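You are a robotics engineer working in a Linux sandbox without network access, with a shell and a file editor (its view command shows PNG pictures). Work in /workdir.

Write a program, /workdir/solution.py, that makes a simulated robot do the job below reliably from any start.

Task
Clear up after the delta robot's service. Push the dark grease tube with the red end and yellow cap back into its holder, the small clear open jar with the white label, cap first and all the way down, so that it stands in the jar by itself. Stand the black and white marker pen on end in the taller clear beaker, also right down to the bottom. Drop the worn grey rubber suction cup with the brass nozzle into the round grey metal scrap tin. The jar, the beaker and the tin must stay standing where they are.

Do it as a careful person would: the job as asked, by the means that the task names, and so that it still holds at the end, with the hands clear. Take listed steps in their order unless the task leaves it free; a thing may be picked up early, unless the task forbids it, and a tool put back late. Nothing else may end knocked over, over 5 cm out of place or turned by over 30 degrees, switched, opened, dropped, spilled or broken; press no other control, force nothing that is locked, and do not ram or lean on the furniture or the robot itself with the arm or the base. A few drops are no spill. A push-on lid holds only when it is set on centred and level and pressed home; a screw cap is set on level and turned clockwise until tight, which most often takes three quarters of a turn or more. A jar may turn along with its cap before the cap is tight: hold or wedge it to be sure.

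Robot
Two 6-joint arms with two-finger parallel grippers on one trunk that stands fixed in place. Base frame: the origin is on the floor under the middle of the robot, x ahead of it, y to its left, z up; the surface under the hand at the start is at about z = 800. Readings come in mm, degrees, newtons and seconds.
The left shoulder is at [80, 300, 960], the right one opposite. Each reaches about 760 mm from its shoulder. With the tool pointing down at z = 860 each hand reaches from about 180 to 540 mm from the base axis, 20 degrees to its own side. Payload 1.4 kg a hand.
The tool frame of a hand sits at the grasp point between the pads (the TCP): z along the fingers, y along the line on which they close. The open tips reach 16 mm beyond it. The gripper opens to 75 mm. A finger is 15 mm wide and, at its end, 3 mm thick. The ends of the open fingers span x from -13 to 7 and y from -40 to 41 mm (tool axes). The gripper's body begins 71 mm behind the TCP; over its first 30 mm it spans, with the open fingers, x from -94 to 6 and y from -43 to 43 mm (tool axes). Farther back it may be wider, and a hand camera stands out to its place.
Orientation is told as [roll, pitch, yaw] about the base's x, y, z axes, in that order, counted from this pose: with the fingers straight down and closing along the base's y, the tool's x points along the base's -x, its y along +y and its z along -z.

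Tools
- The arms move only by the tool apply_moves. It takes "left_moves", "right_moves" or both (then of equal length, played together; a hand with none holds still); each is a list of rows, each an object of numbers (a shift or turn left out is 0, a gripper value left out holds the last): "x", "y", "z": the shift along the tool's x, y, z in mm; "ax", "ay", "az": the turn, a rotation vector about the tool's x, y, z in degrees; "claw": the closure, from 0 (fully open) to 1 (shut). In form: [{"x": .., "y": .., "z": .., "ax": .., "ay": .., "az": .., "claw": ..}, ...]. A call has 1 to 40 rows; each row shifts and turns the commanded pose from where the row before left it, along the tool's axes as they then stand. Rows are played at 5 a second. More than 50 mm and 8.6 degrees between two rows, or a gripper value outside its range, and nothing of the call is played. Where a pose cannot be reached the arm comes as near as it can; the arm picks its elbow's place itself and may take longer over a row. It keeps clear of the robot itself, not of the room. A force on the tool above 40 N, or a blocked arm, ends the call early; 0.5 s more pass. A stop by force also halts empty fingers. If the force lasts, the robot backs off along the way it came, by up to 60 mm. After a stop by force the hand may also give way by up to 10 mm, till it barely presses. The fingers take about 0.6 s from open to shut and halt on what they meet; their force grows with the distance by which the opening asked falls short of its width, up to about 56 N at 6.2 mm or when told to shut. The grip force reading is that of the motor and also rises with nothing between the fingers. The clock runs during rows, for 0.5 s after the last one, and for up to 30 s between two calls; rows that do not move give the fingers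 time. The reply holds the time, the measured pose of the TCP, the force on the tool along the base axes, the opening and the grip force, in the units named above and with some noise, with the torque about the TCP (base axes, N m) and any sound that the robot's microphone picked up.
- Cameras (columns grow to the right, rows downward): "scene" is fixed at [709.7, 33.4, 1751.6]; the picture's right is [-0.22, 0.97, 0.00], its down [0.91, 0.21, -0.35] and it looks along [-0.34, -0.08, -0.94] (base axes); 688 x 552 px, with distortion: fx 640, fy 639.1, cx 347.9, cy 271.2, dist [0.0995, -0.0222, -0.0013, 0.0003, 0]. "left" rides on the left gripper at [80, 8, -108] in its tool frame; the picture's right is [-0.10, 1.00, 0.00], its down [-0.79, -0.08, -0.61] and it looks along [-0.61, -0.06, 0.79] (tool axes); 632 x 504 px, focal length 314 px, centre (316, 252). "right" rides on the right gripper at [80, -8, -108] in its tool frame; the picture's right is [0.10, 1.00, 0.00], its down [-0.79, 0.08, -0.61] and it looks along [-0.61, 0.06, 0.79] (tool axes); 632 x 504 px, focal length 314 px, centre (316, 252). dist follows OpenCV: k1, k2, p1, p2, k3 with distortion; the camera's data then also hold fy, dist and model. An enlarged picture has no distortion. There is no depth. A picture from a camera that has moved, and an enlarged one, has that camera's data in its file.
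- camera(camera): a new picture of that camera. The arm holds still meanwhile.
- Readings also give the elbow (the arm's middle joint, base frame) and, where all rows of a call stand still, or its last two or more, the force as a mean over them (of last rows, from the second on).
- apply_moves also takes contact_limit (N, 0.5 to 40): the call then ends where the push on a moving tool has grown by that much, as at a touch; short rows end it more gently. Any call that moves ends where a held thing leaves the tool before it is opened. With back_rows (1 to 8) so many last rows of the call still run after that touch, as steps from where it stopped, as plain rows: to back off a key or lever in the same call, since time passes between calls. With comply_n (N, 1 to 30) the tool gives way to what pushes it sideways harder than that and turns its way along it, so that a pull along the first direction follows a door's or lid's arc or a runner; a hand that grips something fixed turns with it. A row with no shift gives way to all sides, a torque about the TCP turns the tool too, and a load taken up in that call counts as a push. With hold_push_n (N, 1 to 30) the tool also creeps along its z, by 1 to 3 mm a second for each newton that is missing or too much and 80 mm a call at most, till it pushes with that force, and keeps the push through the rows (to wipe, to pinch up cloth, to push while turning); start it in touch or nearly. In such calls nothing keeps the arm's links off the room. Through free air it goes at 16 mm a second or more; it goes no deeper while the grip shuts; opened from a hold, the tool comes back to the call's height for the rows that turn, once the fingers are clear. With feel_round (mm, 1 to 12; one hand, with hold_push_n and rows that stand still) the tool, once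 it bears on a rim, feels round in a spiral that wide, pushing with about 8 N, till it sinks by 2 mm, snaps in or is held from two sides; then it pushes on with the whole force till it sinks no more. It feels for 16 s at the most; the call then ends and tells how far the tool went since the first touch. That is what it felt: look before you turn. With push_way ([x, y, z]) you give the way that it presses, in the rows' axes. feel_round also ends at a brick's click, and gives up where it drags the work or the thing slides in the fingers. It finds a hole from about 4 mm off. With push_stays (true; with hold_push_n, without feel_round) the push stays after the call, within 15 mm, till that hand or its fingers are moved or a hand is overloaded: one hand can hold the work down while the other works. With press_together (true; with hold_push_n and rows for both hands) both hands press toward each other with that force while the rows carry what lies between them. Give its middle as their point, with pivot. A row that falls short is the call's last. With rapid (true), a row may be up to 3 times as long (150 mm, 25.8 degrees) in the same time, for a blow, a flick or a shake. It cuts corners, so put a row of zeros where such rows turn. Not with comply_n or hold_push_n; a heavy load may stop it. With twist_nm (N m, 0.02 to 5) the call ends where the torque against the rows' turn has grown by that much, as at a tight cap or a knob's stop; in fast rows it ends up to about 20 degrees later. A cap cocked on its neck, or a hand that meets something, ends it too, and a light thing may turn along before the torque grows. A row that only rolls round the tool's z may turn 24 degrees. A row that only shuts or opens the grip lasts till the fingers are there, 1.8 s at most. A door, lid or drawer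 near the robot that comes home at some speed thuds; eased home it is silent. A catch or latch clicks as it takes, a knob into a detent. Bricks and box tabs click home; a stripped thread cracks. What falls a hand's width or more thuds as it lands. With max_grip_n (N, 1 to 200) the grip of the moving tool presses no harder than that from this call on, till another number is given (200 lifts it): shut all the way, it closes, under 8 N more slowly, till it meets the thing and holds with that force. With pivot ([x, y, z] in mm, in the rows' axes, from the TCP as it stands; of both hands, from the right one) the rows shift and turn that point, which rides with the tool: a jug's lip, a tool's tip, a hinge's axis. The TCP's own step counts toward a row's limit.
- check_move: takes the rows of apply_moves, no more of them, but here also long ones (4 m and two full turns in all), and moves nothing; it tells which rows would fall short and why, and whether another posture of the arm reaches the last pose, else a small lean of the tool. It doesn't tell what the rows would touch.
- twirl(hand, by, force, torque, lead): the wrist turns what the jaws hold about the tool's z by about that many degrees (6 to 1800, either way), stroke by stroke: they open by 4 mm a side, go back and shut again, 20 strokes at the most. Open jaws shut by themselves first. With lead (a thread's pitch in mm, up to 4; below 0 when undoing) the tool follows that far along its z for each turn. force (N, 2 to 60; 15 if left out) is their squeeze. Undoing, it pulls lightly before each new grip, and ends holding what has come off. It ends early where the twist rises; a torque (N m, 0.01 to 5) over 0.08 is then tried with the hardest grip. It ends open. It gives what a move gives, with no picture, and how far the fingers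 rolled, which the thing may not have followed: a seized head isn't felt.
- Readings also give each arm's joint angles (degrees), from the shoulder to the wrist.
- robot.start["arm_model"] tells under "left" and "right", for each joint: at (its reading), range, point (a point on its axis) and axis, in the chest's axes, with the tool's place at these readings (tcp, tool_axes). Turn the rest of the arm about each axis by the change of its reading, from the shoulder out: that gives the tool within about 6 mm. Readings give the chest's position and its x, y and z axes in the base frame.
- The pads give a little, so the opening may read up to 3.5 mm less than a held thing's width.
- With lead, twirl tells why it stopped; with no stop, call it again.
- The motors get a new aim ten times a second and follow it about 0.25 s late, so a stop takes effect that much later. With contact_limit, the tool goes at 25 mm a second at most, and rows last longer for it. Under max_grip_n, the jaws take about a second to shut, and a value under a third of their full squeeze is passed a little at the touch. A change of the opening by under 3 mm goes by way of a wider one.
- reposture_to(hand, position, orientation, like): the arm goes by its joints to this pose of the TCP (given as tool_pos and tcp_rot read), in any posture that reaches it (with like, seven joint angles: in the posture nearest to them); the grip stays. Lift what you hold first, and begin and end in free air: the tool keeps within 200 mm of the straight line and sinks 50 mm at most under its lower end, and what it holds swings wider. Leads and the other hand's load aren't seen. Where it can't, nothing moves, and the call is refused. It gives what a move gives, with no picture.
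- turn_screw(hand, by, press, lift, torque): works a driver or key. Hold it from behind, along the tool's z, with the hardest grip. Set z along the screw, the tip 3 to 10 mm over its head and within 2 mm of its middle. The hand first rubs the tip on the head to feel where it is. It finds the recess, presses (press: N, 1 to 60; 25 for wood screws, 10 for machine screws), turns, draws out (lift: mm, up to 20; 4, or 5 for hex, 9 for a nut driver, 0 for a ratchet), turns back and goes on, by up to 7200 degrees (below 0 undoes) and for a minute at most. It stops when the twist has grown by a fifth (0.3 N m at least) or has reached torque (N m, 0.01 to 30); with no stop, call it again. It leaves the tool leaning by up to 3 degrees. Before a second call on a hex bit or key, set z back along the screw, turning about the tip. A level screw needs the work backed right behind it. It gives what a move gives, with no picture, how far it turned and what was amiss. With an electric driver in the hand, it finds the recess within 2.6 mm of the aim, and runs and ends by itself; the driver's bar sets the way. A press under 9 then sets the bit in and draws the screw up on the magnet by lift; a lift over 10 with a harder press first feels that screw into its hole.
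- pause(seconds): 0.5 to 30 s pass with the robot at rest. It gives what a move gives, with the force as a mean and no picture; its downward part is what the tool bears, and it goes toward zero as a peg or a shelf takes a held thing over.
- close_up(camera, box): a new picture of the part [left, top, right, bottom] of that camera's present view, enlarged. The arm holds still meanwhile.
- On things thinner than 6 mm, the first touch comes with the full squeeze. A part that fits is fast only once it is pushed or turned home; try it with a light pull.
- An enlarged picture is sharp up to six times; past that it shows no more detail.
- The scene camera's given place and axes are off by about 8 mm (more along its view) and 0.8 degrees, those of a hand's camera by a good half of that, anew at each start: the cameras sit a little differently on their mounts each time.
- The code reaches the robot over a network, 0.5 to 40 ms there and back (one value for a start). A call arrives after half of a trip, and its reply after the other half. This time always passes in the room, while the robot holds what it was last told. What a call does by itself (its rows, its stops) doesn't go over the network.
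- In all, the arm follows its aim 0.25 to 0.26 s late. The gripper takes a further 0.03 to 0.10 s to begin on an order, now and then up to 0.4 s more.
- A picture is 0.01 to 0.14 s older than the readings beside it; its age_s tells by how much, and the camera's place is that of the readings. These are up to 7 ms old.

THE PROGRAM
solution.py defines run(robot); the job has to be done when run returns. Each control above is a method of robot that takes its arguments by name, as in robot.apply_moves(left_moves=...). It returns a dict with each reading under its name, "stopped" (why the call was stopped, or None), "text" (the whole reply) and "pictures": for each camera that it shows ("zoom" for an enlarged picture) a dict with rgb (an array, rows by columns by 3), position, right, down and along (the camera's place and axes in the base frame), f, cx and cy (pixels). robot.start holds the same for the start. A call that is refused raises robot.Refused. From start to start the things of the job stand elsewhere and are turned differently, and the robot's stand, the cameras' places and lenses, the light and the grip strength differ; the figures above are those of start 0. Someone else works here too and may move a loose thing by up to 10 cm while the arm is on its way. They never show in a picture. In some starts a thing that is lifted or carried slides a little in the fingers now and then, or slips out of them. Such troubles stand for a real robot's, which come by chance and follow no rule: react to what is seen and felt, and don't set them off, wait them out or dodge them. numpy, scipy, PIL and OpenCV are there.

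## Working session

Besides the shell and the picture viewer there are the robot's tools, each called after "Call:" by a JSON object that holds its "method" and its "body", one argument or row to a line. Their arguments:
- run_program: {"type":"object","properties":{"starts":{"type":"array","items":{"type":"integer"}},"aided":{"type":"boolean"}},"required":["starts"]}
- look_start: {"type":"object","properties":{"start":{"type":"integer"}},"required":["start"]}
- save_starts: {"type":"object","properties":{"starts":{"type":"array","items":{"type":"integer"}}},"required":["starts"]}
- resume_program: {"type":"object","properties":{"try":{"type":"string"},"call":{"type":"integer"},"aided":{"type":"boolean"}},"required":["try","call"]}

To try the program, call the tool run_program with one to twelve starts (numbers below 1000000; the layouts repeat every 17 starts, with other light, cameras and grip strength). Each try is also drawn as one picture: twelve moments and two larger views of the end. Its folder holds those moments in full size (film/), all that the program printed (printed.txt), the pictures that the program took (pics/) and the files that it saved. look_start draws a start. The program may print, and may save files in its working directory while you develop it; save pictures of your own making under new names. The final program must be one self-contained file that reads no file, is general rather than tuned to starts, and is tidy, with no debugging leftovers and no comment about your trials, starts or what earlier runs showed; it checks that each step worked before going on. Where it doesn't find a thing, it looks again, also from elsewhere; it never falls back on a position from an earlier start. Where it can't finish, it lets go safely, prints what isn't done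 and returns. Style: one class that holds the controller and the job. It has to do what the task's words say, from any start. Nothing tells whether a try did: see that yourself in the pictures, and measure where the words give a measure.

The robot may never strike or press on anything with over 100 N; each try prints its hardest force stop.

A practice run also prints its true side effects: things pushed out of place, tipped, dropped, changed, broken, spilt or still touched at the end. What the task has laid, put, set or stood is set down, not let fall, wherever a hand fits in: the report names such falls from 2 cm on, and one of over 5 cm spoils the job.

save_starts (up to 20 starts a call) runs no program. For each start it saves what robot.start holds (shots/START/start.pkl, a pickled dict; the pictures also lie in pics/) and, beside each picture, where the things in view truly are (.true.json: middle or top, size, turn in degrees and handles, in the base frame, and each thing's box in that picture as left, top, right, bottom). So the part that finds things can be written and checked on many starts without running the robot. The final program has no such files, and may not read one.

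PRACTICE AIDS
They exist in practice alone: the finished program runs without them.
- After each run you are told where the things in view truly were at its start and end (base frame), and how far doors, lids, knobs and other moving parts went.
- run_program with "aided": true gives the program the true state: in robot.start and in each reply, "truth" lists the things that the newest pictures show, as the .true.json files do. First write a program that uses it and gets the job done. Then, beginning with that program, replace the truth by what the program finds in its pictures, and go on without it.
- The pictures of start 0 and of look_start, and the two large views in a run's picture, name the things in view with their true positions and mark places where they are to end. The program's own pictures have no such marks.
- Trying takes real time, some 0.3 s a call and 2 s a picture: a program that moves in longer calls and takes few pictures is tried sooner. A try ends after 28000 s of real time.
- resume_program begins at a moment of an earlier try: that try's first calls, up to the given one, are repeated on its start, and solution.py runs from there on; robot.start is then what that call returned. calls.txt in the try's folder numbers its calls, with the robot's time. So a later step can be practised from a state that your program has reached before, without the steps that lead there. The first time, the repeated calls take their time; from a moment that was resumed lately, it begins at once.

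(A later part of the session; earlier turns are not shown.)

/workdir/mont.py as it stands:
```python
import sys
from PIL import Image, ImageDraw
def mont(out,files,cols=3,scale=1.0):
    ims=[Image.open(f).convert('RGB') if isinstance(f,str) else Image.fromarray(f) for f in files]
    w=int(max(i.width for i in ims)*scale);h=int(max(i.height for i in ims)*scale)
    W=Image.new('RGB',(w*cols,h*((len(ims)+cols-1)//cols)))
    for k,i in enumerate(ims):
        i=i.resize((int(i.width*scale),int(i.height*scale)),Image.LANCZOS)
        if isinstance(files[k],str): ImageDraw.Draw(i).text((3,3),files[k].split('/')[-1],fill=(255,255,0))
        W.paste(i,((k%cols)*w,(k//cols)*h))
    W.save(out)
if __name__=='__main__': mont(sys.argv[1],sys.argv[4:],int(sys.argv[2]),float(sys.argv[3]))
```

View /workdir/tmp/a.png

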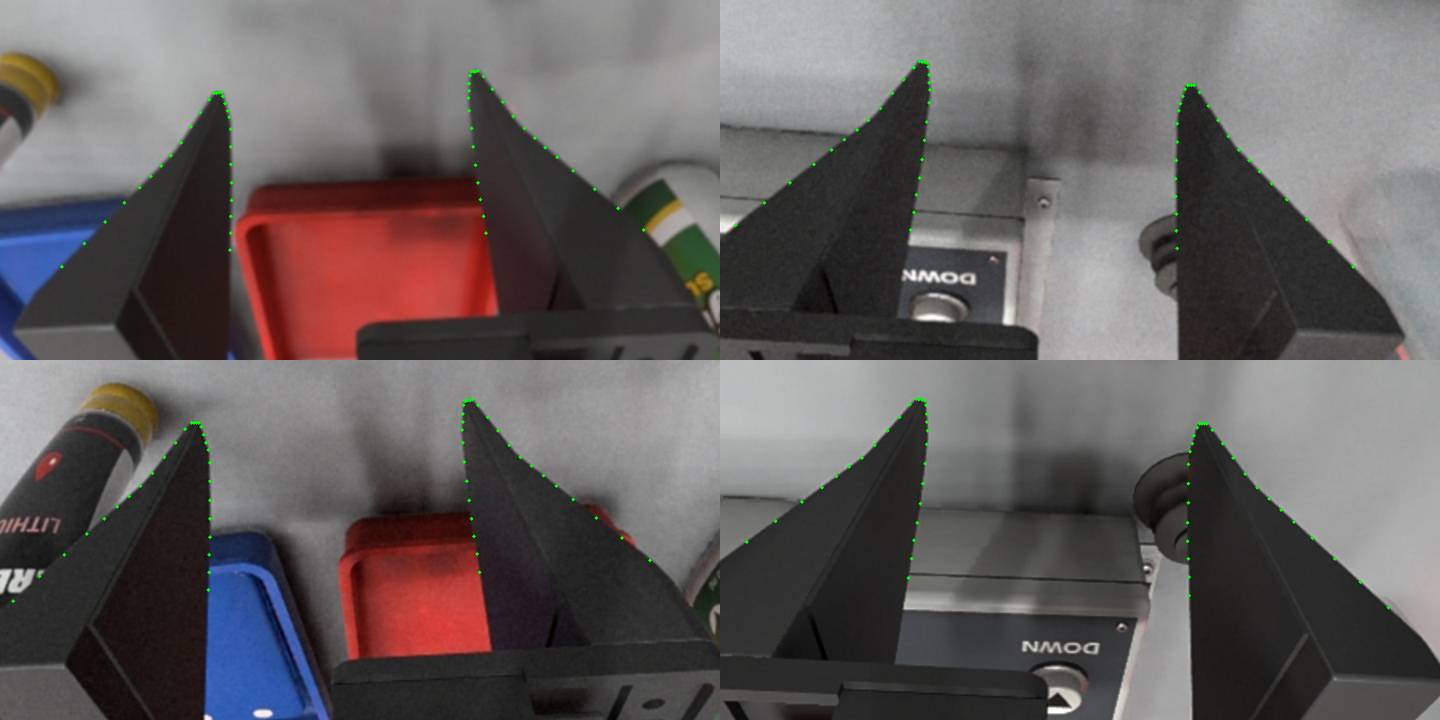

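```bash
cd /workdir; ls; cat vis.py
```

```text
base.py
dev.py
e1.py
e2.py
e3.py
kin.py
mont.py
pics
runs
shots
solution.py
start0
t1.py
t2.py
t3.py
t4.py
t5.py
t6.py
t7.py
t8.py
t9.py
tmp
vis.py
from functools import lru_cache
from types import SimpleNamespace as Record

import cv2
import numpy as np
from scipy.spatial.transform import Rotation

TABLE = 800.0
UP = np.array([0.0, 0.0, 1.0])

# Solids round their own z: (z, half width, half thickness, paint from here on).
SHAPES = {
    "tube": [(0, 14.1, 14.1, "yellow"), (19, 14.1, 14.1, "print"), (20, 15.3, 15.3, "print"), (60, 17, 14, "print"),
             (100, 21, 7.5, "print"), (125, 22.6, 3.7, "red"), (150, 24, 0.8, "red")],
    "pen": [(0, 7.1, 7.1, "black"), (3, 9, 9, "black"), (48.7, 8.8, 8.8, "white"), (48.8, 8.4, 8.4, "white"),
            (127.2, 8.2, 8.2, "black"), (135, 8, 8, "black")],
    "cup": [(0, 26, 26, "grey"), (1, 26, 26, "grey"), (9, 15, 15, "grey"), (15.3, 20, 20, "grey"), (22, 15, 15, "grey"),
            (27.2, 19.5, 19.5, "grey"), (34, 11, 11, "grey"), (36.5, 11, 11, "grey"), (36.6, 6.1, 6.1, "yellow"),
            (46, 5.8, 5.8, "yellow")],
    "tin": [(0, 44.1, 44.1, "grey"), (60, 44.4, 44.4, "grey")],
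    "beaker": [(0, 30.7, 30.7, "glass"), (99.5, 38, 38, "glass")],
    "jar": [(0, 33, 33, "glass"), (8, 36, 36, "glass"), (42, 36, 36, "glass"), (54, 27.5, 27.5, "glass"),
            (68, 27.5, 27.5, "glass")],
}
JAR_RING = (29.1, 52.5)
# What an edge is looked for in: darkness, redness, yellowness, a step of either sign, a red line.
DARK, RED, YELLOW, EITHER, LINE = range(5)
MIX = np.array([[-1 / 3, -1 / 3, -1 / 3], [1, -1, 0], [0.3, 0.7, -1]], np.float32)
FAINT = {"beaker": 0.25}


def unit(v):
    return v / (np.linalg.norm(v, axis=-1, keepdims=True) + 1e-12)


def frame(turn=np.eye(3), place=(0, 0, 0)):
    pose = np.eye(4)
    pose[:3, :3], pose[:3, 3] = turn, place
    return pose


def rot(axis, degrees):
    return cv2.Rodrigues(np.radians(degrees) * np.eye(3)["xyz".index(axis)])[0]


def twist(v):
    """The pose of a shift (mm) and a rotation vector (degrees)."""
    return frame(cv2.Rodrigues(np.radians(v[3:6]))[0], v[:3])


def untwist(pose):
    return np.r_[pose[:3, 3], Rotation.from_matrix(pose[:3, :3]).as_rotvec(degrees=True)]


def inv(pose):
    return frame(pose[:3, :3].T, -pose[:3, :3].T @ pose[:3, 3])


def apply(pose, points):
    return np.asarray(points, float) @ pose[:3, :3].T + pose[:3, 3]


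def profile(name):
    return np.array([row[:3] for row in SHAPES[name]], float).T


def middle(name):
    return np.array([0, 0, SHAPES[name][-1][0] / 2])


def extent(name):
    z, wide, _ = profile(name)
    return np.hypot(z - z[-1] / 2, wide).max()


def circle(z, wide, thick, count):
    """Points on an ellipse round z and their tangents."""
    a = np.arange(count) * 2 * np.pi / count
    return (np.c_[wide * np.cos(a), thick * np.sin(a), np.full(count, z)],
            unit(np.c_[-wide * np.sin(a), thick * np.cos(a), np.zeros(count)]))


def paint_seen(name, eye, points):
    """The row of SHAPES that the rays from eye through the points meet first, or -1."""
    z, wide, thick = profile(name)
    rays = unit(points - eye)
    reach = extent(name)
    steps = ((middle(name) - eye) * rays).sum(1)[:, None] + np.arange(-reach, reach, 0.8)
    x, y, h = (eye[i] + rays[:, i, None] * steps for i in range(3))
    inside = (h >= 0) & (h <= z[-1]) & ((x / np.interp(h, z, wide)) ** 2 + (y / np.interp(h, z, thick)) ** 2 <= 1)
    first = h[np.arange(len(h)), inside.argmax(1)]
    return np.where(inside.any(1), np.searchsorted(z, first, "right") - 1, -1)


def edge_kind(a, b):
    """How the edge between two paints shows: its kind and +1 or -1 for the side that has more of it."""
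    for paint, kind in (("yellow", YELLOW), ("red", RED), ("black", DARK), ("grey", DARK), ("glass", DARK), ("print", EITHER)):
        if a != b and paint in (a, b) and {a, b} != {"red", "print"}:
            return kind, 1 if a == paint else -1
    return (EITHER, 1) if {a, b} == {"white", None} else (-1, 0)


@lru_cache(4096)
def outline(name, eye):
    """The edges of a thing as seen from eye, in its own axes: points, the ways across them, kinds and weights."""
    eye = np.array(eye, float)
    if name == "jar":
        points, tangents = circle(JAR_RING[1], JAR_RING[0], JAR_RING[0], 60)
        return points, unit(np.cross(tangents, points - eye)), np.full(60, LINE), np.full(60, 1 / 60)
    z, wide, thick = profile(name)
    parts = [circle(*row, int(12 + row[1] * 1.2)) for row in zip(z, wide, thick)]
    for i in np.flatnonzero(np.diff(z) > 3):
        low, tangents = circle(z[i], wide[i], thick[i], 180)
        along = circle(z[i + 1], wide[i + 1], thick[i + 1], 180)[0] - low
        count = int(np.ceil((z[i + 1] - z[i]) / 6))
        for share in (np.arange(count) + 0.5) / count:
            points = low + share * along
            facing = (np.cross(tangents, along) * (eye - points)).sum(1) > 0
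            limb = facing != np.roll(facing, 1)
            parts.append((points[limb], unit(along[limb])))
    points, tangents = (np.concatenate(part) for part in zip(*parts))
    across = unit(np.cross(tangents, points - eye))
    paints = [row[3] for row in SHAPES[name]] + [None]
    sides = [paint_seen(name, eye, points + way * across) for way in (0.7, -0.7)]
    kinds, signs = np.array([edge_kind(paints[a], paints[b]) for a, b in zip(*sides)]).T
    if name in ("tin", "beaker"):
        rim = (points[:, 2] == z[-1]) & (kinds < 0)
        kinds[rim], signs[rim] = EITHER, 1
    spots = np.round(unit(points - eye) * np.linalg.norm(eye - middle(name)) / 2.0)
    keep = np.flatnonzero(kinds >= 0)
    keep = keep[np.unique(np.c_[spots, kinds][keep], axis=0, return_index=True)[1]]
    weights = np.bincount(kinds[keep])[kinds[keep]] ** -0.5 * np.where(kinds[keep] == EITHER, 0.7, 1)
    return points[keep], (across * signs[:, None])[keep], kinds[keep], weights / weights.sum()


def pixels(view, points):
    """Where points, given in the camera's axes, lie in its picture."""
    depth = np.maximum(points[..., 2], 1e-3)
    x, y = points[..., 0] / depth, points[..., 1] / depth
    k1, k2, p1, p2, k3 = view.dist
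    r = np.minimum(x * x + y * y, 2.0)
    gain = 1 + r * (k1 + r * (k2 + r * k3))
    x, y = x * gain + 2 * p1 * x * y + p2 * (r + 2 * x * x), y * gain + p1 * (r + 2 * y * y) + 2 * p2 * x * y
    return np.stack([view.f * x + view.cx - 0.5, view.fy * y + view.cy - 0.5], -1)


def cut_out(view, sheet, half, grain):
    """The picture laid on a square sheet (a pose in the camera's axes), grain mm to a pixel, as slopes of each kind."""
    size = int(half / grain)
    ticks = np.arange(-size, size + 1) * grain
    x, y = np.meshgrid(ticks, ticks)
    where = pixels(view, apply(sheet, np.stack([x, y, 0 * x], -1))).astype(np.float32)
    dense = np.linalg.norm(where[size, size + 1] - where[size, size])
    source = cv2.GaussianBlur(view.rgb, (0, 0), 0.45 * dense) if dense > 1.3 else view.rgb
    rgb = cv2.remap(source, where, None, cv2.INTER_CUBIC, borderMode=cv2.BORDER_REPLICATE)
    free = cv2.remap(view.free, where, None, cv2.INTER_NEAREST)
    blur = max(1.0, 1.0 / dense)
    rgb = cv2.GaussianBlur(rgb, (0, 0), blur * 0.8)
    level = cv2.GaussianBlur(rgb.mean(2), (0, 0), 6 * blur) + 0.15
    mixed = rgb @ MIX.T
    dx, dy = (cv2.Sobel(mixed, cv2.CV_32F, *order) * (blur * 0.4) / level[..., None] for order in ((1, 0), (0, 1)))
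    width = max(blur * 0.7, 1.0 / grain)
    red = cv2.GaussianBlur(mixed[..., RED], (0, 0), width)
    bends = [cv2.Sobel(red, cv2.CV_32F, *order) * (width ** 2 * -1.5) / level for order in ((2, 0), (1, 1), (0, 2))]
    return Record(rgb=rgb, free=free, dx=dx, dy=dy, bends=bends, sheet=sheet, grain=grain, size=size, blur=blur)


def on_sheet(patch, points):
    """Where points, given in the camera's axes, lie in a patch."""
    points, eye = apply(inv(patch.sheet), points), inv(patch.sheet)[:3, 3]
    rays = points - eye
    return (eye[:2] - rays[:, :2] * eye[2] / rays[:, 2:]) / patch.grain + patch.size


def drawn(patch, pose, edges):
    """The places and the normals of edges in a patch."""
    spots = on_sheet(patch, apply(pose, edges[0]))
    rays = unit(apply(pose, edges[0]))
    tangents = np.cross(rays, edges[1] @ pose[:3, :3].T)
    along = unit(on_sheet(patch, apply(pose, edges[0]) + tangents) - spots)
    normals = np.c_[along[:, 1], -along[:, 0]]
    outward = on_sheet(patch, apply(pose, edges[0] + edges[1])) - spots
    return spots, normals * np.sign((normals * outward).sum(1))[:, None]


def response(patch, kind, nx, ny, floor, pick=lambda image: image):
    """How strong an edge of this kind and normal is, and how well it fits, from 0 to 1."""
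    if kind == LINE:
        xx, xy, yy = (pick(image) for image in patch.bends)
        strength = xx * nx * nx + 2 * xy * nx * ny + yy * ny * ny
        total = np.abs(xx + yy) + np.abs(xx + yy - strength)
    else:
        dx, dy = (pick(image[..., kind % EITHER]) for image in (patch.dx, patch.dy))
        strength, total = dx * nx + dy * ny, np.hypot(dx, dy)
        strength = np.abs(strength) if kind == EITHER else strength
    return strength, np.clip(strength / (total + 1e-6), 0, 1) ** 4 * total ** 2 / (total ** 2 + floor ** 2)


def slide(patch, pose, edges, reach, floor, maps):
    """The best shift (mm on the sheet) of edges within reach, and its score; maps keeps the responses."""
    spots, normals = drawn(patch, pose, edges)
    ways = np.round(np.arctan2(normals[:, 1], normals[:, 0]) / (np.pi / 8)).astype(int) % 16
    reach = int(reach / patch.grain)
    total, seen = np.zeros((2, 2 * reach + 1, 2 * reach + 1), np.float32)
    for (x, y), way, kind, weight in zip(np.round(spots).astype(int), ways, edges[2], edges[3]):
        if reach <= min(x, y) and max(x, y) <= 2 * patch.size - reach:
            if (kind, way, floor) not in maps:
                fit = response(patch, kind, np.cos(way * np.pi / 8), np.sin(way * np.pi / 8), floor)[1]
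                maps[kind, way, floor] = np.where(patch.free > 0, cv2.dilate(fit, np.ones((2, 2))), 0.25).astype(np.float32)
            total += np.float32(weight) * maps[kind, way, floor][y - reach:y + reach + 1, x - reach:x + reach + 1]
    y, x = np.unravel_index(total.argmax(), total.shape)
    return np.array([x - reach, y - reach, 0]) * patch.grain, float(total[y, x])


def trace(patch, pose, edges, reach, floor):
    """Looks for each edge within reach (mm); gives the planes through the camera that hold what was found."""
    spots, normals = drawn(patch, pose, edges)
    reach = max(reach / patch.grain, 1.5 * patch.blur)
    steps = np.linspace(-reach, reach, 2 * int(reach * 2) + 1)
    where = (spots[:, None] + steps[:, None] * normals[:, None]).astype(np.float32)
    strength, fit = np.zeros((2,) + where.shape[:2])
    for kind in set(edges[2]):
        own = edges[2] == kind
        strength[own], fit[own] = response(patch, kind, normals[own, :1], normals[own, 1:], floor,
                                           lambda image: cv2.remap(image, where[own], None, cv2.INTER_LINEAR))
    free = cv2.remap(patch.free, where, None, cv2.INTER_NEAREST)[:, len(steps) // 2] > 0
    left, centre, right = strength[:, :-2], strength[:, 1:-1], strength[:, 2:]
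    peaks = ((centre >= left) & (centre > right)) * fit[:, 1:-1]
    best = (peaks * np.sqrt(np.abs(centre)) / (1 + (steps[1:-1] / reach) ** 2)).argmax(1)
    left, centre, right, peaks = (a[np.arange(len(best)), best] for a in (left, centre, right, peaks))
    offset = steps[best + 1] + (steps[1] - steps[0]) * np.clip(0.5 * (right - left) / (2 * centre - left - right + 1e-9), -1, 1)
    found = spots + offset[:, None] * normals
    ends = [apply(patch.sheet, np.c_[(p - patch.size) * patch.grain, np.zeros(len(p))])
            for p in (found, found + np.c_[normals[:, 1], -normals[:, 0]])]
    return Record(points=edges[0], planes=unit(np.cross(*ends)), fit=peaks * free, free=free, weights=edges[3], found=found,
                  kinds=edges[2])


def facing_sheet(centre):
    """A sheet through a point in the camera's axes, square to the line of sight."""
    z = unit(centre)
    x = unit(np.cross([0, 1, 0], z))
    return frame(np.c_[x, np.cross(z, x), z], centre)


def make_view(picture):
    rgb = picture["rgb"].astype(np.float32)
    pose = frame(Rotation.from_matrix(np.c_[picture["right"], picture["down"], picture["along"]]).as_matrix(), picture["position"])
    sample = rgb[::4, ::4].reshape(-1, 3)
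    tint = np.log(sample[:, ::2] + 8) - np.log(sample[:, 1:2] + 8)
    plain = sample[(np.abs(tint).max(1) < 0.25) & (sample[:, 1] > np.percentile(sample[:, 1], 55))]
    rgb /= np.median(plain, axis=0) if len(plain) > 50 else rgb.mean()
    free = np.zeros(rgb.shape[:2], np.uint8)
    free[3:-3, 3:-3] = 1
    return Record(rgb=rgb, free=free, given=pose, f=picture["f"], fy=picture.get("fy", picture["f"]), cx=picture["cx"],
                  cy=picture["cy"], dist=picture.get("dist", np.zeros(5)))


CAMERA = np.array([80.0, 0.0, -108.0])


def hand_parts(gap):
    """Convex parts of a hand in its tool frame: fingers, body, motor."""
    parts = []
    for side in (1, -1):
        cuts = [(16, -3, 3), (-4, -22, 5.5), (-36, -54, 15), (-58, -94, 23), (-71, -94, 25)]
        rings = [[(x, side * (gap / 2 + y), z) for x in (7, back) for y in (0, thick)] for z, back, thick in cuts]
        parts += [np.array(a + b) for a, b in zip(rings, rings[1:])]
    span = max(43, gap / 2 + 25)
    parts.append(np.array([(x, y, z) for x in (7, -94) for y in (-span, span) for z in (-66, -75)], float))
    parts.append(np.array([(x, y, z) for x in (7, -94) for y in (-45, 45) for z in (-75, -110)], float))
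    return parts


def cover(view, parts, margin):
    """Marks what these convex parts, given in the camera's axes, hide."""
    hidden = np.zeros_like(view.free)
    for part in parts:
        if part[:, 2].min() > 5:
            hull = cv2.convexHull(np.clip(pixels(view, part), -3000, 3000).astype(np.int32))
            cv2.fillConvexPoly(hidden, hull, 1)
    view.free[cv2.dilate(hidden, np.ones((2 * margin + 1,) * 2)) > 0] = 0
```

```bash
cd /workdir; cat kin.py base.py dev.py; cat t8.py; cat t5.py
```

```text
import numpy as np
from scipy.spatial.transform import Rotation as Rot
R0=np.diag([-1.,1,-1])
def rpy2R(r): return Rot.from_euler('xyz',r,degrees=True).as_matrix()@R0
def R2rpy(R): return Rot.from_matrix(R@R0).as_euler('xyz',degrees=True)
class Arm:
    def __init__(s,m,chest=(0,0,960)):
        idx=[0,1,3,4,5,6]
        s.at=np.array(m['at'])[idx]; s.ax=np.array(m['axis'])[idx]; s.ax/=np.linalg.norm(s.ax,axis=1)[:,None]
        s.pt=np.array(m['point'])[idx]+chest; s.rng=np.array(m['range'])[idx]
        s.tcp=np.array(m['tcp'])+chest; s.R=Rot.from_matrix(np.array(m['tool_axes']).T).as_matrix()
    def fk(s,q,full=False):
        R=np.eye(3); t=np.zeros(3); P=[];A=[]
        for i in range(6):
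            P.append(R@s.pt[i]+t); A.append(R@s.ax[i])
            Ri=Rot.from_rotvec(s.ax[i]*np.radians(q[i]-s.at[i])).as_matrix()
            t=t+R@(s.pt[i]-Ri@s.pt[i]); R=R@Ri
        if full: return R@s.tcp+t,R@s.R,np.array(P),np.array(A)
        return R@s.tcp+t,R@s.R
    def ik(s,p,R,q=None,n=60):
        q=np.array(s.at if q is None else q,float)
        for _ in range(n):
            p0,R0_,P,A=s.fk(q,True)
            e=np.r_[p-p0,200*Rot.from_matrix(R@R0_.T).as_rotvec()]
            if np.linalg.norm(e)<0.05: break
            J=np.r_[np.cross(A,p0-P).T,200*A.T]
            d=np.degrees(np.linalg.solve(J.T@J+25*np.eye(6),J.T@e))
            d*=min(1,20/np.abs(d).max())
            q=np.clip(q+d,s.rng[:,0],s.rng[:,1])
        return q,np.linalg.norm(e)
def pose(head,pitch,spin=0):
    "heading about base z, lean of the fingers forward, spin about the tool z"
    return Rot.from_euler('z',head,degrees=True).as_matrix()@Rot.from_euler('y',-pitch,degrees=True).as_matrix()@Rot.from_euler('z',spin,degrees=True).as_matrix()@R0
import numpy as np, pickle
from scipy.spatial.transform import Rotation as Rot
R0=np.diag([-1.,1,-1])
def rpy2R(r): return Rot.from_euler('xyz',r,degrees=True).as_matrix()@R0
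def R2rpy(R): return Rot.from_matrix(R@R0).as_euler('xyz',degrees=True)
def pose(head,pitch,spin=0):
    return Rot.from_euler('z',head,degrees=True).as_matrix()@Rot.from_euler('y',-pitch,degrees=True).as_matrix()@Rot.from_euler('z',spin,degrees=True).as_matrix()@R0
np.set_printoptions(precision=1,suppress=True,linewidth=150)
class X:
    def __init__(s,robot):
        s.r=robot; s.last=robot.start; s.log=[('start',None,robot.start)]
        s.cmd={h:s.meas(h) for h in ('left','right')}
    def meas(s,h): return np.array(s.last[h+'_tool_pos']),rpy2R(s.last[h+'_tcp_rot'])
    def call(s,name,**k):
        o=getattr(s.r,name)(**k); s.log.append((name,k,o))
        if 'left_tool_pos' in o: s.last=o
        print('##',len(s.log)-1,name,{a:b for a,b in k.items() if 'moves' not in a},o.get('stopped'),list(o.get('pictures',{})),'t',o.get('time'))
        return o
    def go(s,h,p,R,step=30,astep=6,claw=None,still=0,**k):
        p0,R0_=s.cmd[h]; p=np.array(p,float)
        w=Rot.from_matrix(R0_.T@R).as_rotvec()
        n=int(max(1,np.ceil(np.linalg.norm(p-p0)/step),np.ceil(np.degrees(np.linalg.norm(w))/astep)))
        rows=[];Rc=R0_
        for i in range(n):
            d=Rc.T@(p-p0)/n; a=np.degrees(w)/n
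            row=dict(x=d[0],y=d[1],z=d[2],ax=a[0],ay=a[1],az=a[2])
            if claw is not None: row['claw']=claw
            rows.append({a:float(b) for a,b in row.items()}); Rc=Rc@Rot.from_rotvec(w/n).as_matrix()
        rows+=[{}]*still
        o=s.call('apply_moves',**{h+'_moves':rows},**k)
        s.cmd[h]=(p,R)
        pm,Rm=s.meas(h)
        print('  ',h,'want',p,'err',pm-p,'rot err',np.degrees(Rot.from_matrix(Rm@R.T).as_rotvec()),'F',o[h+'_force'],'gap',o[h+'_finger_gap'],o[h+'_finger_force'],'q',o[h+'_joint angles'])
        return o
    def save(s): pickle.dump(s.log,open('log.pkl','wb'))
def proj(c,P):
    d=np.array(P,float)-c['position']; x=d@c['right']/(d@c['along']); y=d@c['down']/(d@c['along'])
    if 'dist' in c:
        k=c['dist']; r=x*x+y*y; g=1+k[0]*r+k[1]*r*r
        x,y=x*g+2*k[2]*x*y+k[3]*(r+2*x*x),y*g+k[2]*(r+2*y*y)+2*k[3]*x*y
    return np.array([c['f']*x+c['cx'],c.get('fy',c['f'])*y+c['cy']])
from vis import *
import pickle, json
from scipy.optimize import least_squares
np.set_printoptions(precision=2,suppress=True,linewidth=170)
NAMES={'grease tube':'tube','nut jar':'jar','marker pen':'pen','water beaker':'beaker','worn suction cup':'cup','scrap tin':'tin'}
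def true_pose(t):
    n=NAMES[t['name']]; c=np.array(t['centre'],float)
    if n=='pen':
        R=rot('z',t['yaw']+180)@rot('y',90); c=c+rot('z',t['yaw'])@[0,1,0]*0
    else: R=rot('z',t['yaw'])
    return frame(R,c-R@middle(n))
def truths(things): return {NAMES[t['name']]:true_pose(t) for t in things if t['name'] in NAMES}
def eye_of(pose): return tuple(np.round(inv(pose)[:3,3]))
def overlay(view,cam,things,scale=1):
    im=np.clip(view.rgb*150,0,255).astype(np.uint8)
    im[view.free==0]//=2
    im=cv2.resize(im,None,fx=scale,fy=scale,interpolation=cv2.INTER_CUBIC)
    col=[(0,255,0),(255,0,255),(0,0,255),(0,255,255),(0,255,0)]
    for n,P in things.items():
        T=inv(cam)@P
        if apply(T,middle(n))[2]<20: continue
        e=outline(n,eye_of(T))
        for u,k in zip(pixels(view,apply(T,e[0])),e[2]):
            if np.abs(u).max()<3000: cv2.circle(im,tuple(np.round(((u+.5)*scale-.5)*16).astype(int)),20,col[k],-1,cv2.LINE_AA,4)
    return im
R0=np.diag([-1.,1,-1])
def tool(o,h): return frame(Rotation.from_euler('xyz',o[h+'_tcp_rot'],degrees=True).as_matrix()@R0,o[h+'_tool_pos'])
MOUNT={}
for h,s in (('left',1),('right',-1)):
    al=unit(np.array([-80,-8*s,104.])); r=unit(np.array([-0.1*s,1,0])); r=unit(r-al*(r@al))
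    MOUNT[h]=frame(np.c_[r,np.cross(al,r),al],[80,8*s,-108])
def pictures(log):
    last=None;tr={}
    for i,(name,k,o) in enumerate(log):
        if 'left_tool_pos' in o: last=o
        tr={**tr,**truths(o.get('truth',[]))}
        for c,p in o.get('pictures',{}).items():
            cam=k['camera'] if c=='zoom' else c
            v=make_view(p); v.i=i; v.cam=cam; v.zoom=c=='zoom'; v.o=last; v.tr=tr
            if cam!='scene': cover(v,[apply(inv(MOUNT[cam]),q) for q in hand_parts(last[cam+'_finger_gap'])],int(8*v.f/314))
            yield v
def solve_cam(v,cam,things,sig=(8,4),search=True,verbose=False):
    "true camera pose from things whose poses are known"
    x=np.zeros(6); obs={}
    S=np.r_[[sig[0]]*3,[sig[1]]*3]
    def res(x):
        C=inv(cam@twist(x))
        return np.concatenate([(apply(C@things[n],o.points)*o.planes).sum(1)*o.fit*np.sqrt(o.weights*60)/o.sd for n,o in obs.items()]+[x/S])
    for it,reach in enumerate([3,3,2,1.5,1.2]):
        cand={}
        for n,P in things.items():
            T=inv(cam@twist(x))@P; c=apply(T,middle(n))
            if c[2]<30: continue
            u=pixels(v,c)
            if u.min()<-60 or u[0]>v.rgb.shape[1]+60 or u[1]>v.rgb.shape[0]+60: continue
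            if n=='beaker' and v.cam!='scene': continue
            mm=np.linalg.norm(c)/v.f
            e=outline(n,eye_of(T)); fl=0.12*FAINT.get(n,1)
            if it<2 and search:
                R=(max(30,0.13*np.linalg.norm(c)*sig[1]/4) if it==0 else 8)
                p=cut_out(v,facing_sheet(c),extent(n)*1.3+R+5,1.5)
                d,sc=slide(p,T,e,R,fl,{}); T=frame(place=p.sheet[:3,:3]@d)@T
                if verbose: print(n,d,sc)
                if sc<0.55: continue
            else: p=cut_out(v,facing_sheet(c),extent(n)*1.3+5,0.5)
            o=trace(p,T,e,reach,fl); o.sd=max(0.5,mm*0.6); o.score=(o.fit*o.weights).sum()
            if o.score>0.25: cand[n]=o
        obs=cand
        if not obs: return None
        r=least_squares(res,x,loss='cauchy',f_scale=2 if it<2 else 1); x=r.x
    return Record(cam=cam@twist(x),obs=obs,sd=np.sqrt(np.diag(np.linalg.inv(r.jac.T@r.jac))),rms=np.median(np.abs(r.fun)))
from dev import *
from mont import mont
F=np.array([(6,20,-52),(6,12.5,-30),(6,5.5,-6),(5,3,14),(4.5,1.5,16),(-3,0,16),(-22,0,-4),(-35,0.5,-17)],float)
def finger_edges(F,gap,eye,n=4):
    P=[];T=[];W=[]
    for side in (1,-1):
        line=(F+[0,gap/2,0])*[1,side,1]
        for i in range(len(F)-1):
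            for s in (np.arange(n)+.5)/n:
                P.append(line[i]*(1-s)+line[i+1]*s); T.append((line[i+1]-line[i])*side); w=np.zeros(len(F)); w[i]=1-s; w[i+1]=s; W.append(w)
    P=np.array(P); A=unit(np.cross(np.array(T),P-eye))
    return (P,A,np.zeros(len(P),int),np.full(len(P),1/len(P))),np.array(W)
views=[]
for s in range(37):
    st=pickle.load(open(f'shots/{s}/start.pkl','rb'))
    for h in ('left','right'):
        v=make_view(st['pictures'][h]); v.h=h; v.gap=st[h+'_finger_gap']; v.x=None; views.append(v)
S=np.array([4.5,4.5,9,.45,.45,.45])
for outer in range(6):
    A=[];B=[]
    for v in views:
        M=MOUNT[v.h]; e,W=finger_edges(F,v.gap,M[:3,3])
        p=cut_out(v,facing_sheet(apply(inv(M),[0,0,-10])),90,0.5)
        if v.x is None or outer==2:
            best=[]
            for dz in range(-24,25,6):
                T=frame(place=[0,0,dz])@inv(M); d,sc=slide(p,T,e,16,0.12,{}); best.append((sc,-(p.sheet[:3,:3]@d+[0,0,dz])))
            v.x=np.r_[max(best,key=lambda b:b[0])[1],0,0,0]
        for reach in (3,1.5):
            o=trace(p,inv(M@twist(v.x)),e,reach,0.12)
            v.x=least_squares(lambda x:np.r_[(apply(inv(M@twist(x)),o.points)*o.planes).sum(1)*o.fit/0.4,x/S],v.x,loss='soft_l1').x
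        T=inv(M@twist(v.x)); r=(apply(T,o.points)*o.planes).sum(1); m=o.planes@T[:3,:3]; m[len(m)//2:,1]*=-1
        w=o.fit/np.sqrt(1+(r/.4)**2); A.append((W[:,:,None]*m[:,None]).reshape(len(r),-1)*w[:,None]); B.append(-r*w); v.sc=o.fit.mean(); v.r=np.median(np.abs(r)); v.e=e
    A=np.concatenate(A);B=np.concatenate(B); pr=np.tile([3,.5,1.],len(F)); pr[3*5:]=np.tile([.5,3,1],3)
    F+=np.linalg.solve(A.T@A+np.diag(pr**2),A.T@B).reshape(-1,3)
    X=np.array([v.x for v in views]); mean=np.mean([MOUNT[v.h][:3,:3]@v.x[:3] for v in views],0)
    print(outer,X.mean(0),X.std(0),np.min([v.sc for v in views]),np.mean([v.r for v in views]),mean)
print(F.round(1).tolist()); print([(v.h,v.x[:3].round(1)) for v in [views[2*s+i] for s in (0,1,2,7,12) for i in (0,1)]])
out=[]
for v in views[:4]:
    im=cv2.resize(np.clip(v.rgb*170,0,255).astype(np.uint8),None,fx=2,fy=2)
    for u in pixels(v,apply(inv(MOUNT[v.h]@twist(v.x)),v.e[0])): cv2.circle(im,tuple(np.round(u*2+.5).astype(int)),2,(0,255,0),-1)
    out.append(im[350:800,200:1100])
mont('tmp/a.png',out,2,.8)
from dev import *
from kin import Arm
data=pickle.load(open('tmp/cal.pkl','rb'))
def info(d):
    B=[]
    for n,o in d.r.obs.items():
        X=apply(inv(d.r.cam)@d.tr[n],o.points); B.append(np.c_[o.planes,np.cross(X,o.planes)*np.pi/180]*(o.fit*np.sqrt(o.weights*20)/o.sd)[:,None])
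    B=np.concatenate(B); return np.linalg.cholesky(B.T@B+1e-6*np.eye(6)).T
def torque(arm,q):
    p,R,P,A=arm.fk(q,True)
    ms=[(1.4,(P[1]+P[2])/2,1),(1.0,(P[2]+P[3])/2,2),(0.45,P[4],3),(0.4,P[5],4),(0.7,p+R@[-40,0,-85],5)]
    return np.array([sum(np.cross((c-P[j])/1000,[0,0,-9.81*m])@A[j] for m,c,l in ms if l>=j) for j in range(6)])
if __name__=='__main__':
  for s in [0,1,2,7,12]:
    for h in ['left','right']:
        ds=[d for d in data if d.s==s and d.cam==h and len(d.r.obs)>=2]
        arm=Arm(ds[0].model[h]); Q=[np.array(d.o[h+'_joint angles'])[[0,1,3,4,5,6]] for d in ds]; L=[info(d) for d in ds]; TQ=[torque(arm,q) for q in Q]
        def err(x,k,mode):
            q=Q[k]; p0,R0_=arm.fk(q); dq=x[6:12].copy()
            if mode>=1: dq+=x[12:18]*TQ[k]
            if mode>=2: dq+=x[18:24]*np.tanh(TQ[k]/0.1)
            if mode>=3: dq+=x[24:30]*(q-arm.at)/57.3
            p,R=arm.fk(q+dq)
            cam=frame(R,p)@inv(frame(R0_,p0))@ds[k].given@twist(x[:6])
            return untwist(inv(ds[k].r.cam)@cam)
        for mode in range(4):
            S=np.r_[[4.5]*3,[.45]*3,[2]*6,[.3,.3,.3,1,2,2],[.5]*6,[1]*6]
            r=least_squares(lambda x:np.concatenate([L[k]@err(x,k,mode) for k in range(len(ds))]+[x/S]),np.zeros(30),loss='soft_l1',f_scale=2)
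            E=np.array([err(r.x,k,mode) for k in range(len(ds))])
            print(s,h,len(ds),mode,'cost %.0f'%r.cost,'mad',np.median(np.abs(E),0),'' if mode!=1 else f'\n      mount {r.x[:6]} off {r.x[6:12]} comp {r.x[12:18]}')
```

View /workdir/start0/pics/000_scene.png

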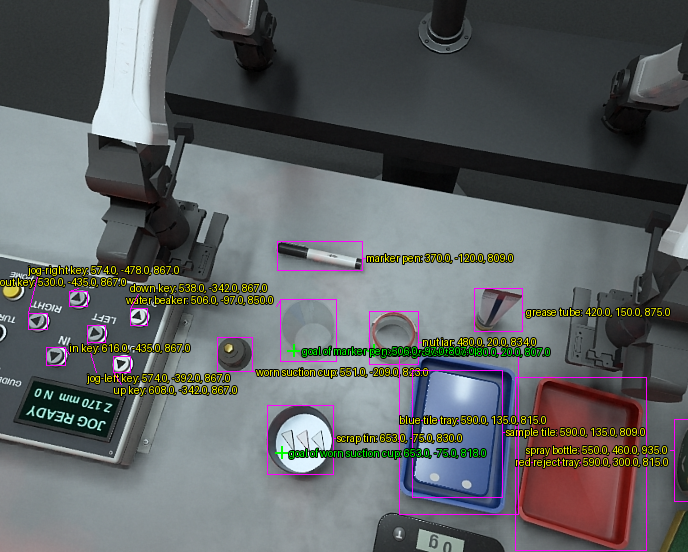

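```bash
cd /workdir; ls runs runs/004_start0 runs/004_start0/pics | head -80; python3 -c "
import pickle
s=pickle.load(open('shots/0/start.pkl','rb'))
print(s['arm_model'])
print(s['text'])
"; cat t9.py; cat t7.py
```

```text
runs:
002_start0
003_start0
004_start0
006_start0
006_start1
006_start12
006_start2
006_start7

runs/004_start0:
calls.txt
film
film.png
log.pkl
pics
printed.txt
solution.py

runs/004_start0/pics:
000_left.json
000_left.png
000_right.json
000_right.png
000_scene.json
000_scene.png
003_left.json
003_left.png
004_zoom.json
004_zoom.png
008_left.json
008_left.png
009_zoom.json
009_zoom.png
010_left.json
010_left.png
011_zoom.json
011_zoom.png
017_right.json
017_right.png
018_zoom.json
018_zoom.png
019_right.json
019_right.png
020_zoom.json
020_zoom.png
021_right.json
021_right.png
022_zoom.json
022_zoom.png
025_right.json
025_right.png
026_zoom.json
026_zoom.png
029_right.json
029_right.png
030_zoom.json
030_zoom.png
031_right.json
031_right.png
032_zoom.json
032_zoom.png
036_zoom.json
036_zoom.png
038_zoom.json
038_zoom.png
041_zoom.json
041_zoom.png
043_zoom.json
043_zoom.png
044_right.json
044_right.png
{'left': {'at': [0.03, 26.6, 0.0, 93.33, 59.67, 90.44, -0.23], 'range': [[-148.0, 173.0], [-88.0, 118.0], [0.0, 0.0], [2.0, 175.0], [-88.0, 88.0], [2.0, 178.0], [-118.0, 118.0]], 'point': [[60.0, 300.0, -40.9], [80.0, 300.0, 0.0], [80.0, 300.0, 0.0], [198.2, 299.9, 236.0], [440.5, 299.8, 165.8], [480.5, 299.8, 92.1], [441.2, 300.1, 56.5]], 'axis': [[0.0, 0.0, -1.0], [0.0005, 1.0, 0.0], [0.0, 0.0, 0.0], [0.0005, 1.0, 0.0], [0.0005, 1.0, 0.0], [1.0, -0.0005, 0.0069], [-0.0069, -0.0077, 0.9999]], 'slides': [False, False, False, False, False, False, False], 'tcp': [398.1, 301.3, -74.8], 'tool_axes': [[-1.0, 0.0045, -0.0069], [0.0045, 1.0, 0.0077], [0.0069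, 0.0077, -0.9999]]}, 'right': {'at': [0.31, 26.85, 0.0, 93.31, 59.88, 90.35, -0.29], 'range': [[-148.0, 173.0], [-88.0, 118.0], [0.0, 0.0], [2.0, 175.0], [-88.0, 88.0], [2.0, 178.0], [-118.0, 118.0]], 'point': [[60.0, -300.0, -40.9], [80.0, -299.9, 0.0], [80.0, -299.9, 0.0], [199.2, -299.2, 235.5], [441.2, -297.9, 164.3], [480.6, -297.8, 90.3], [441.1, -298.2, 55.0]], 'axis': [[0.0, 0.0, 1.0], [-0.0053, 1.0, 0.0], [0.0, 0.0, 0.0], [-0.0053, 1.0, 0.0], [-0.0053, 1.0, 0.0], [-1.0, -0.0053, 0.0008], [-0.0007, -0.0061, -1.0]], 'slides': [False, False, False, False, False, False, False], 'tcp': [397.0, -299.4, -75.9], 'tool_axes': [[-0.9999, -0.0104, 0.0008], [-0.0104, 0.9999, -0.0061], [-0.0007, -0.0061, -1.0]]}}
time: 0.0
left_tool_pos: [398.3, 301.4, 884.9]
left_tcp_rot: [0.4, -0.4, -0.3]
left_force: [0.3, -0.7, 0.7]
left_moment: [0.0, 0.0, 0.01]
left_finger_gap: 75.1
left_finger_force: 0.1
left_joint angles: [0.0, 26.6, 0.0, 93.3, 59.7, 90.4, -0.2]
left_elbow: [198.0, 300.0, 1196.2]
right_tool_pos: [396.9, -299.4, 884.1]
right_tcp_rot: [-0.3, 0.0, 0.6]
right_force: [-0.4, -0.1, -0.1]
right_moment: [-0.04, 0.01, 0.01]
right_finger_gap: 75.1
right_finger_force: 0.1
right_joint angles: [0.3, 26.8, 0.0, 93.3, 59.9, 90.3, -0.3]
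right_elbow: [198.8, -299.1, 1196.1]
chest position: [-0.0, -0.0, 960.1]
chest axes: [[1.0, 0.0, 0.0], [0.0, 1.0, 0.0], [0.0, 0.0, 1.0]]
exec(open('t7.py').read().split('for drop in')[0].replace("sets.append((np.concatenate(Y),K))","sets.append((np.concatenate(Y),K,{a:np.vstack(b) for a,b in G.items()}))"))
hp={'mount': 0.8, 'off12': 0.8, 'off': 1.73, 't0': 6.36, 'r0': 0.56, 't': 0.69, 'r': 0.03, 'comp': 0.28, 'compw': 0.76, 'back1': 0.12, 'back': 0.03, 'gain': 0.01, 'lt': 0.78, 'lr': 0.01, 'meas': 1.63}
for y,K,G in sets:
    al=np.linalg.solve(sum(hp[a]**2*K[a] for a in hp),y)
    print(*[f"{a} {(hp[a]**2*G[a].T@al).round(2 if 'comp' in a else 1)}" for a in ['t0','r0','off12','off','comp','compw']],(hp['mount']**2*G['mount'].T@al*4.5)[:3]*[1,1,2])
from t5 import *
from scipy.optimize import minimize
sets=[]
def skew(v): return np.array([[0,-v[2],v[1]],[v[2],0,-v[0]],[-v[1],v[0],0]])
k=np.pi/180
for s in [0,1,2,7,12]:
    log=pickle.load(open(f'runs/006_start{s}/log.pkl','rb'))
    for h in ['left','right']:
        ds=[d for d in data if d.s==s and d.cam==h and len(d.r.obs)>=3]
        arm=Arm(ds[0].model[h]); Jq=lambda o:np.array(o[h+'_joint angles'])[[0,1,3,4,5,6]]
        Y=[];G={};N=[];loc={}
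        for d in ds:
            q=Jq(d.o); p,R,P,A=arm.fk(q,True); C=d.given; Rc=C[:3,:3]; tq=torque(arm,q)
            D=np.sign(q-[Jq(o) for n,_,o in log[:d.i-1] if 'time' in o][-1])
            def tw(pt,Rj): return np.block([[Rc.T@Rj,-k*Rc.T@skew(C[:3,3]-pt)@Rj],[np.zeros((3,3)),Rc.T@Rj]])
            Rj=np.eye(3); T=[]
            for j in range(6):
                T.append(tw(P[j],Rj)); Rj=Rj@Rotation.from_rotvec(arm.ax[j]*np.radians(q[j]-arm.at[j])).as_matrix()
            S=np.array([T[j][:,3:]@arm.ax[j] for j in range(6)]).T
            g=dict(mount=np.diag([4.5,4.5,9,.45,.45,.45]),off12=S[:,:2],off=S[:,2:],t0=T[0][:,:3],r0=T[0][:,3:],t=np.hstack([t[:,:3] for t in T[1:]]),r=np.hstack([t[:,3:] for t in T[1:]]),
                   comp=(S*tq)[:,1:3],compw=(S*tq)[:,3:],back1=(S*D)[:,:1],back=(S*D)[:,1:],gain=S*(q-arm.at)/57.3)
            for a,b in g.items(): G.setdefault(a,[]).append(b)
            for a,b in dict(lt=tw(p,np.eye(3))[:,:3],lr=tw(p,np.eye(3))[:,3:]).items(): loc.setdefault(a,[]).append(b@b.T)
            Y.append(untwist(inv(C)@d.r.cam)); L=info(d); N.append(np.linalg.inv(L.T@L))
        from scipy.linalg import block_diag
        K={a:np.vstack(b)@np.vstack(b).T for a,b in G.items()}; K.update({a:block_diag(*b) for a,b in loc.items()}); K['meas']=block_diag(*N)
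        sets.append((np.concatenate(Y),K))
for drop in [[],['comp','compw','back1','back','gain'],['comp','compw','back','gain'],['comp','compw','back1','back','gain','t','r','t0','r0']]:
    keys=[a for a in sets[0][1] if a not in drop]
    def nll(z):
        c=0
        for y,K in sets:
            M=sum(np.exp(2*v)*K[a] for a,v in zip(keys,z)); Lc=np.linalg.cholesky(M); c+=np.log(np.diag(Lc)).sum()+.5*(np.linalg.solve(Lc,y)**2).sum()
        return c
    r=minimize(nll,np.full(len(keys),-.5),method='L-BFGS-B',bounds=[(-5,3)]*len(keys)); print(round(r.fun),{a:round(float(np.exp(v)),2) for a,v in zip(keys,r.x)})
```

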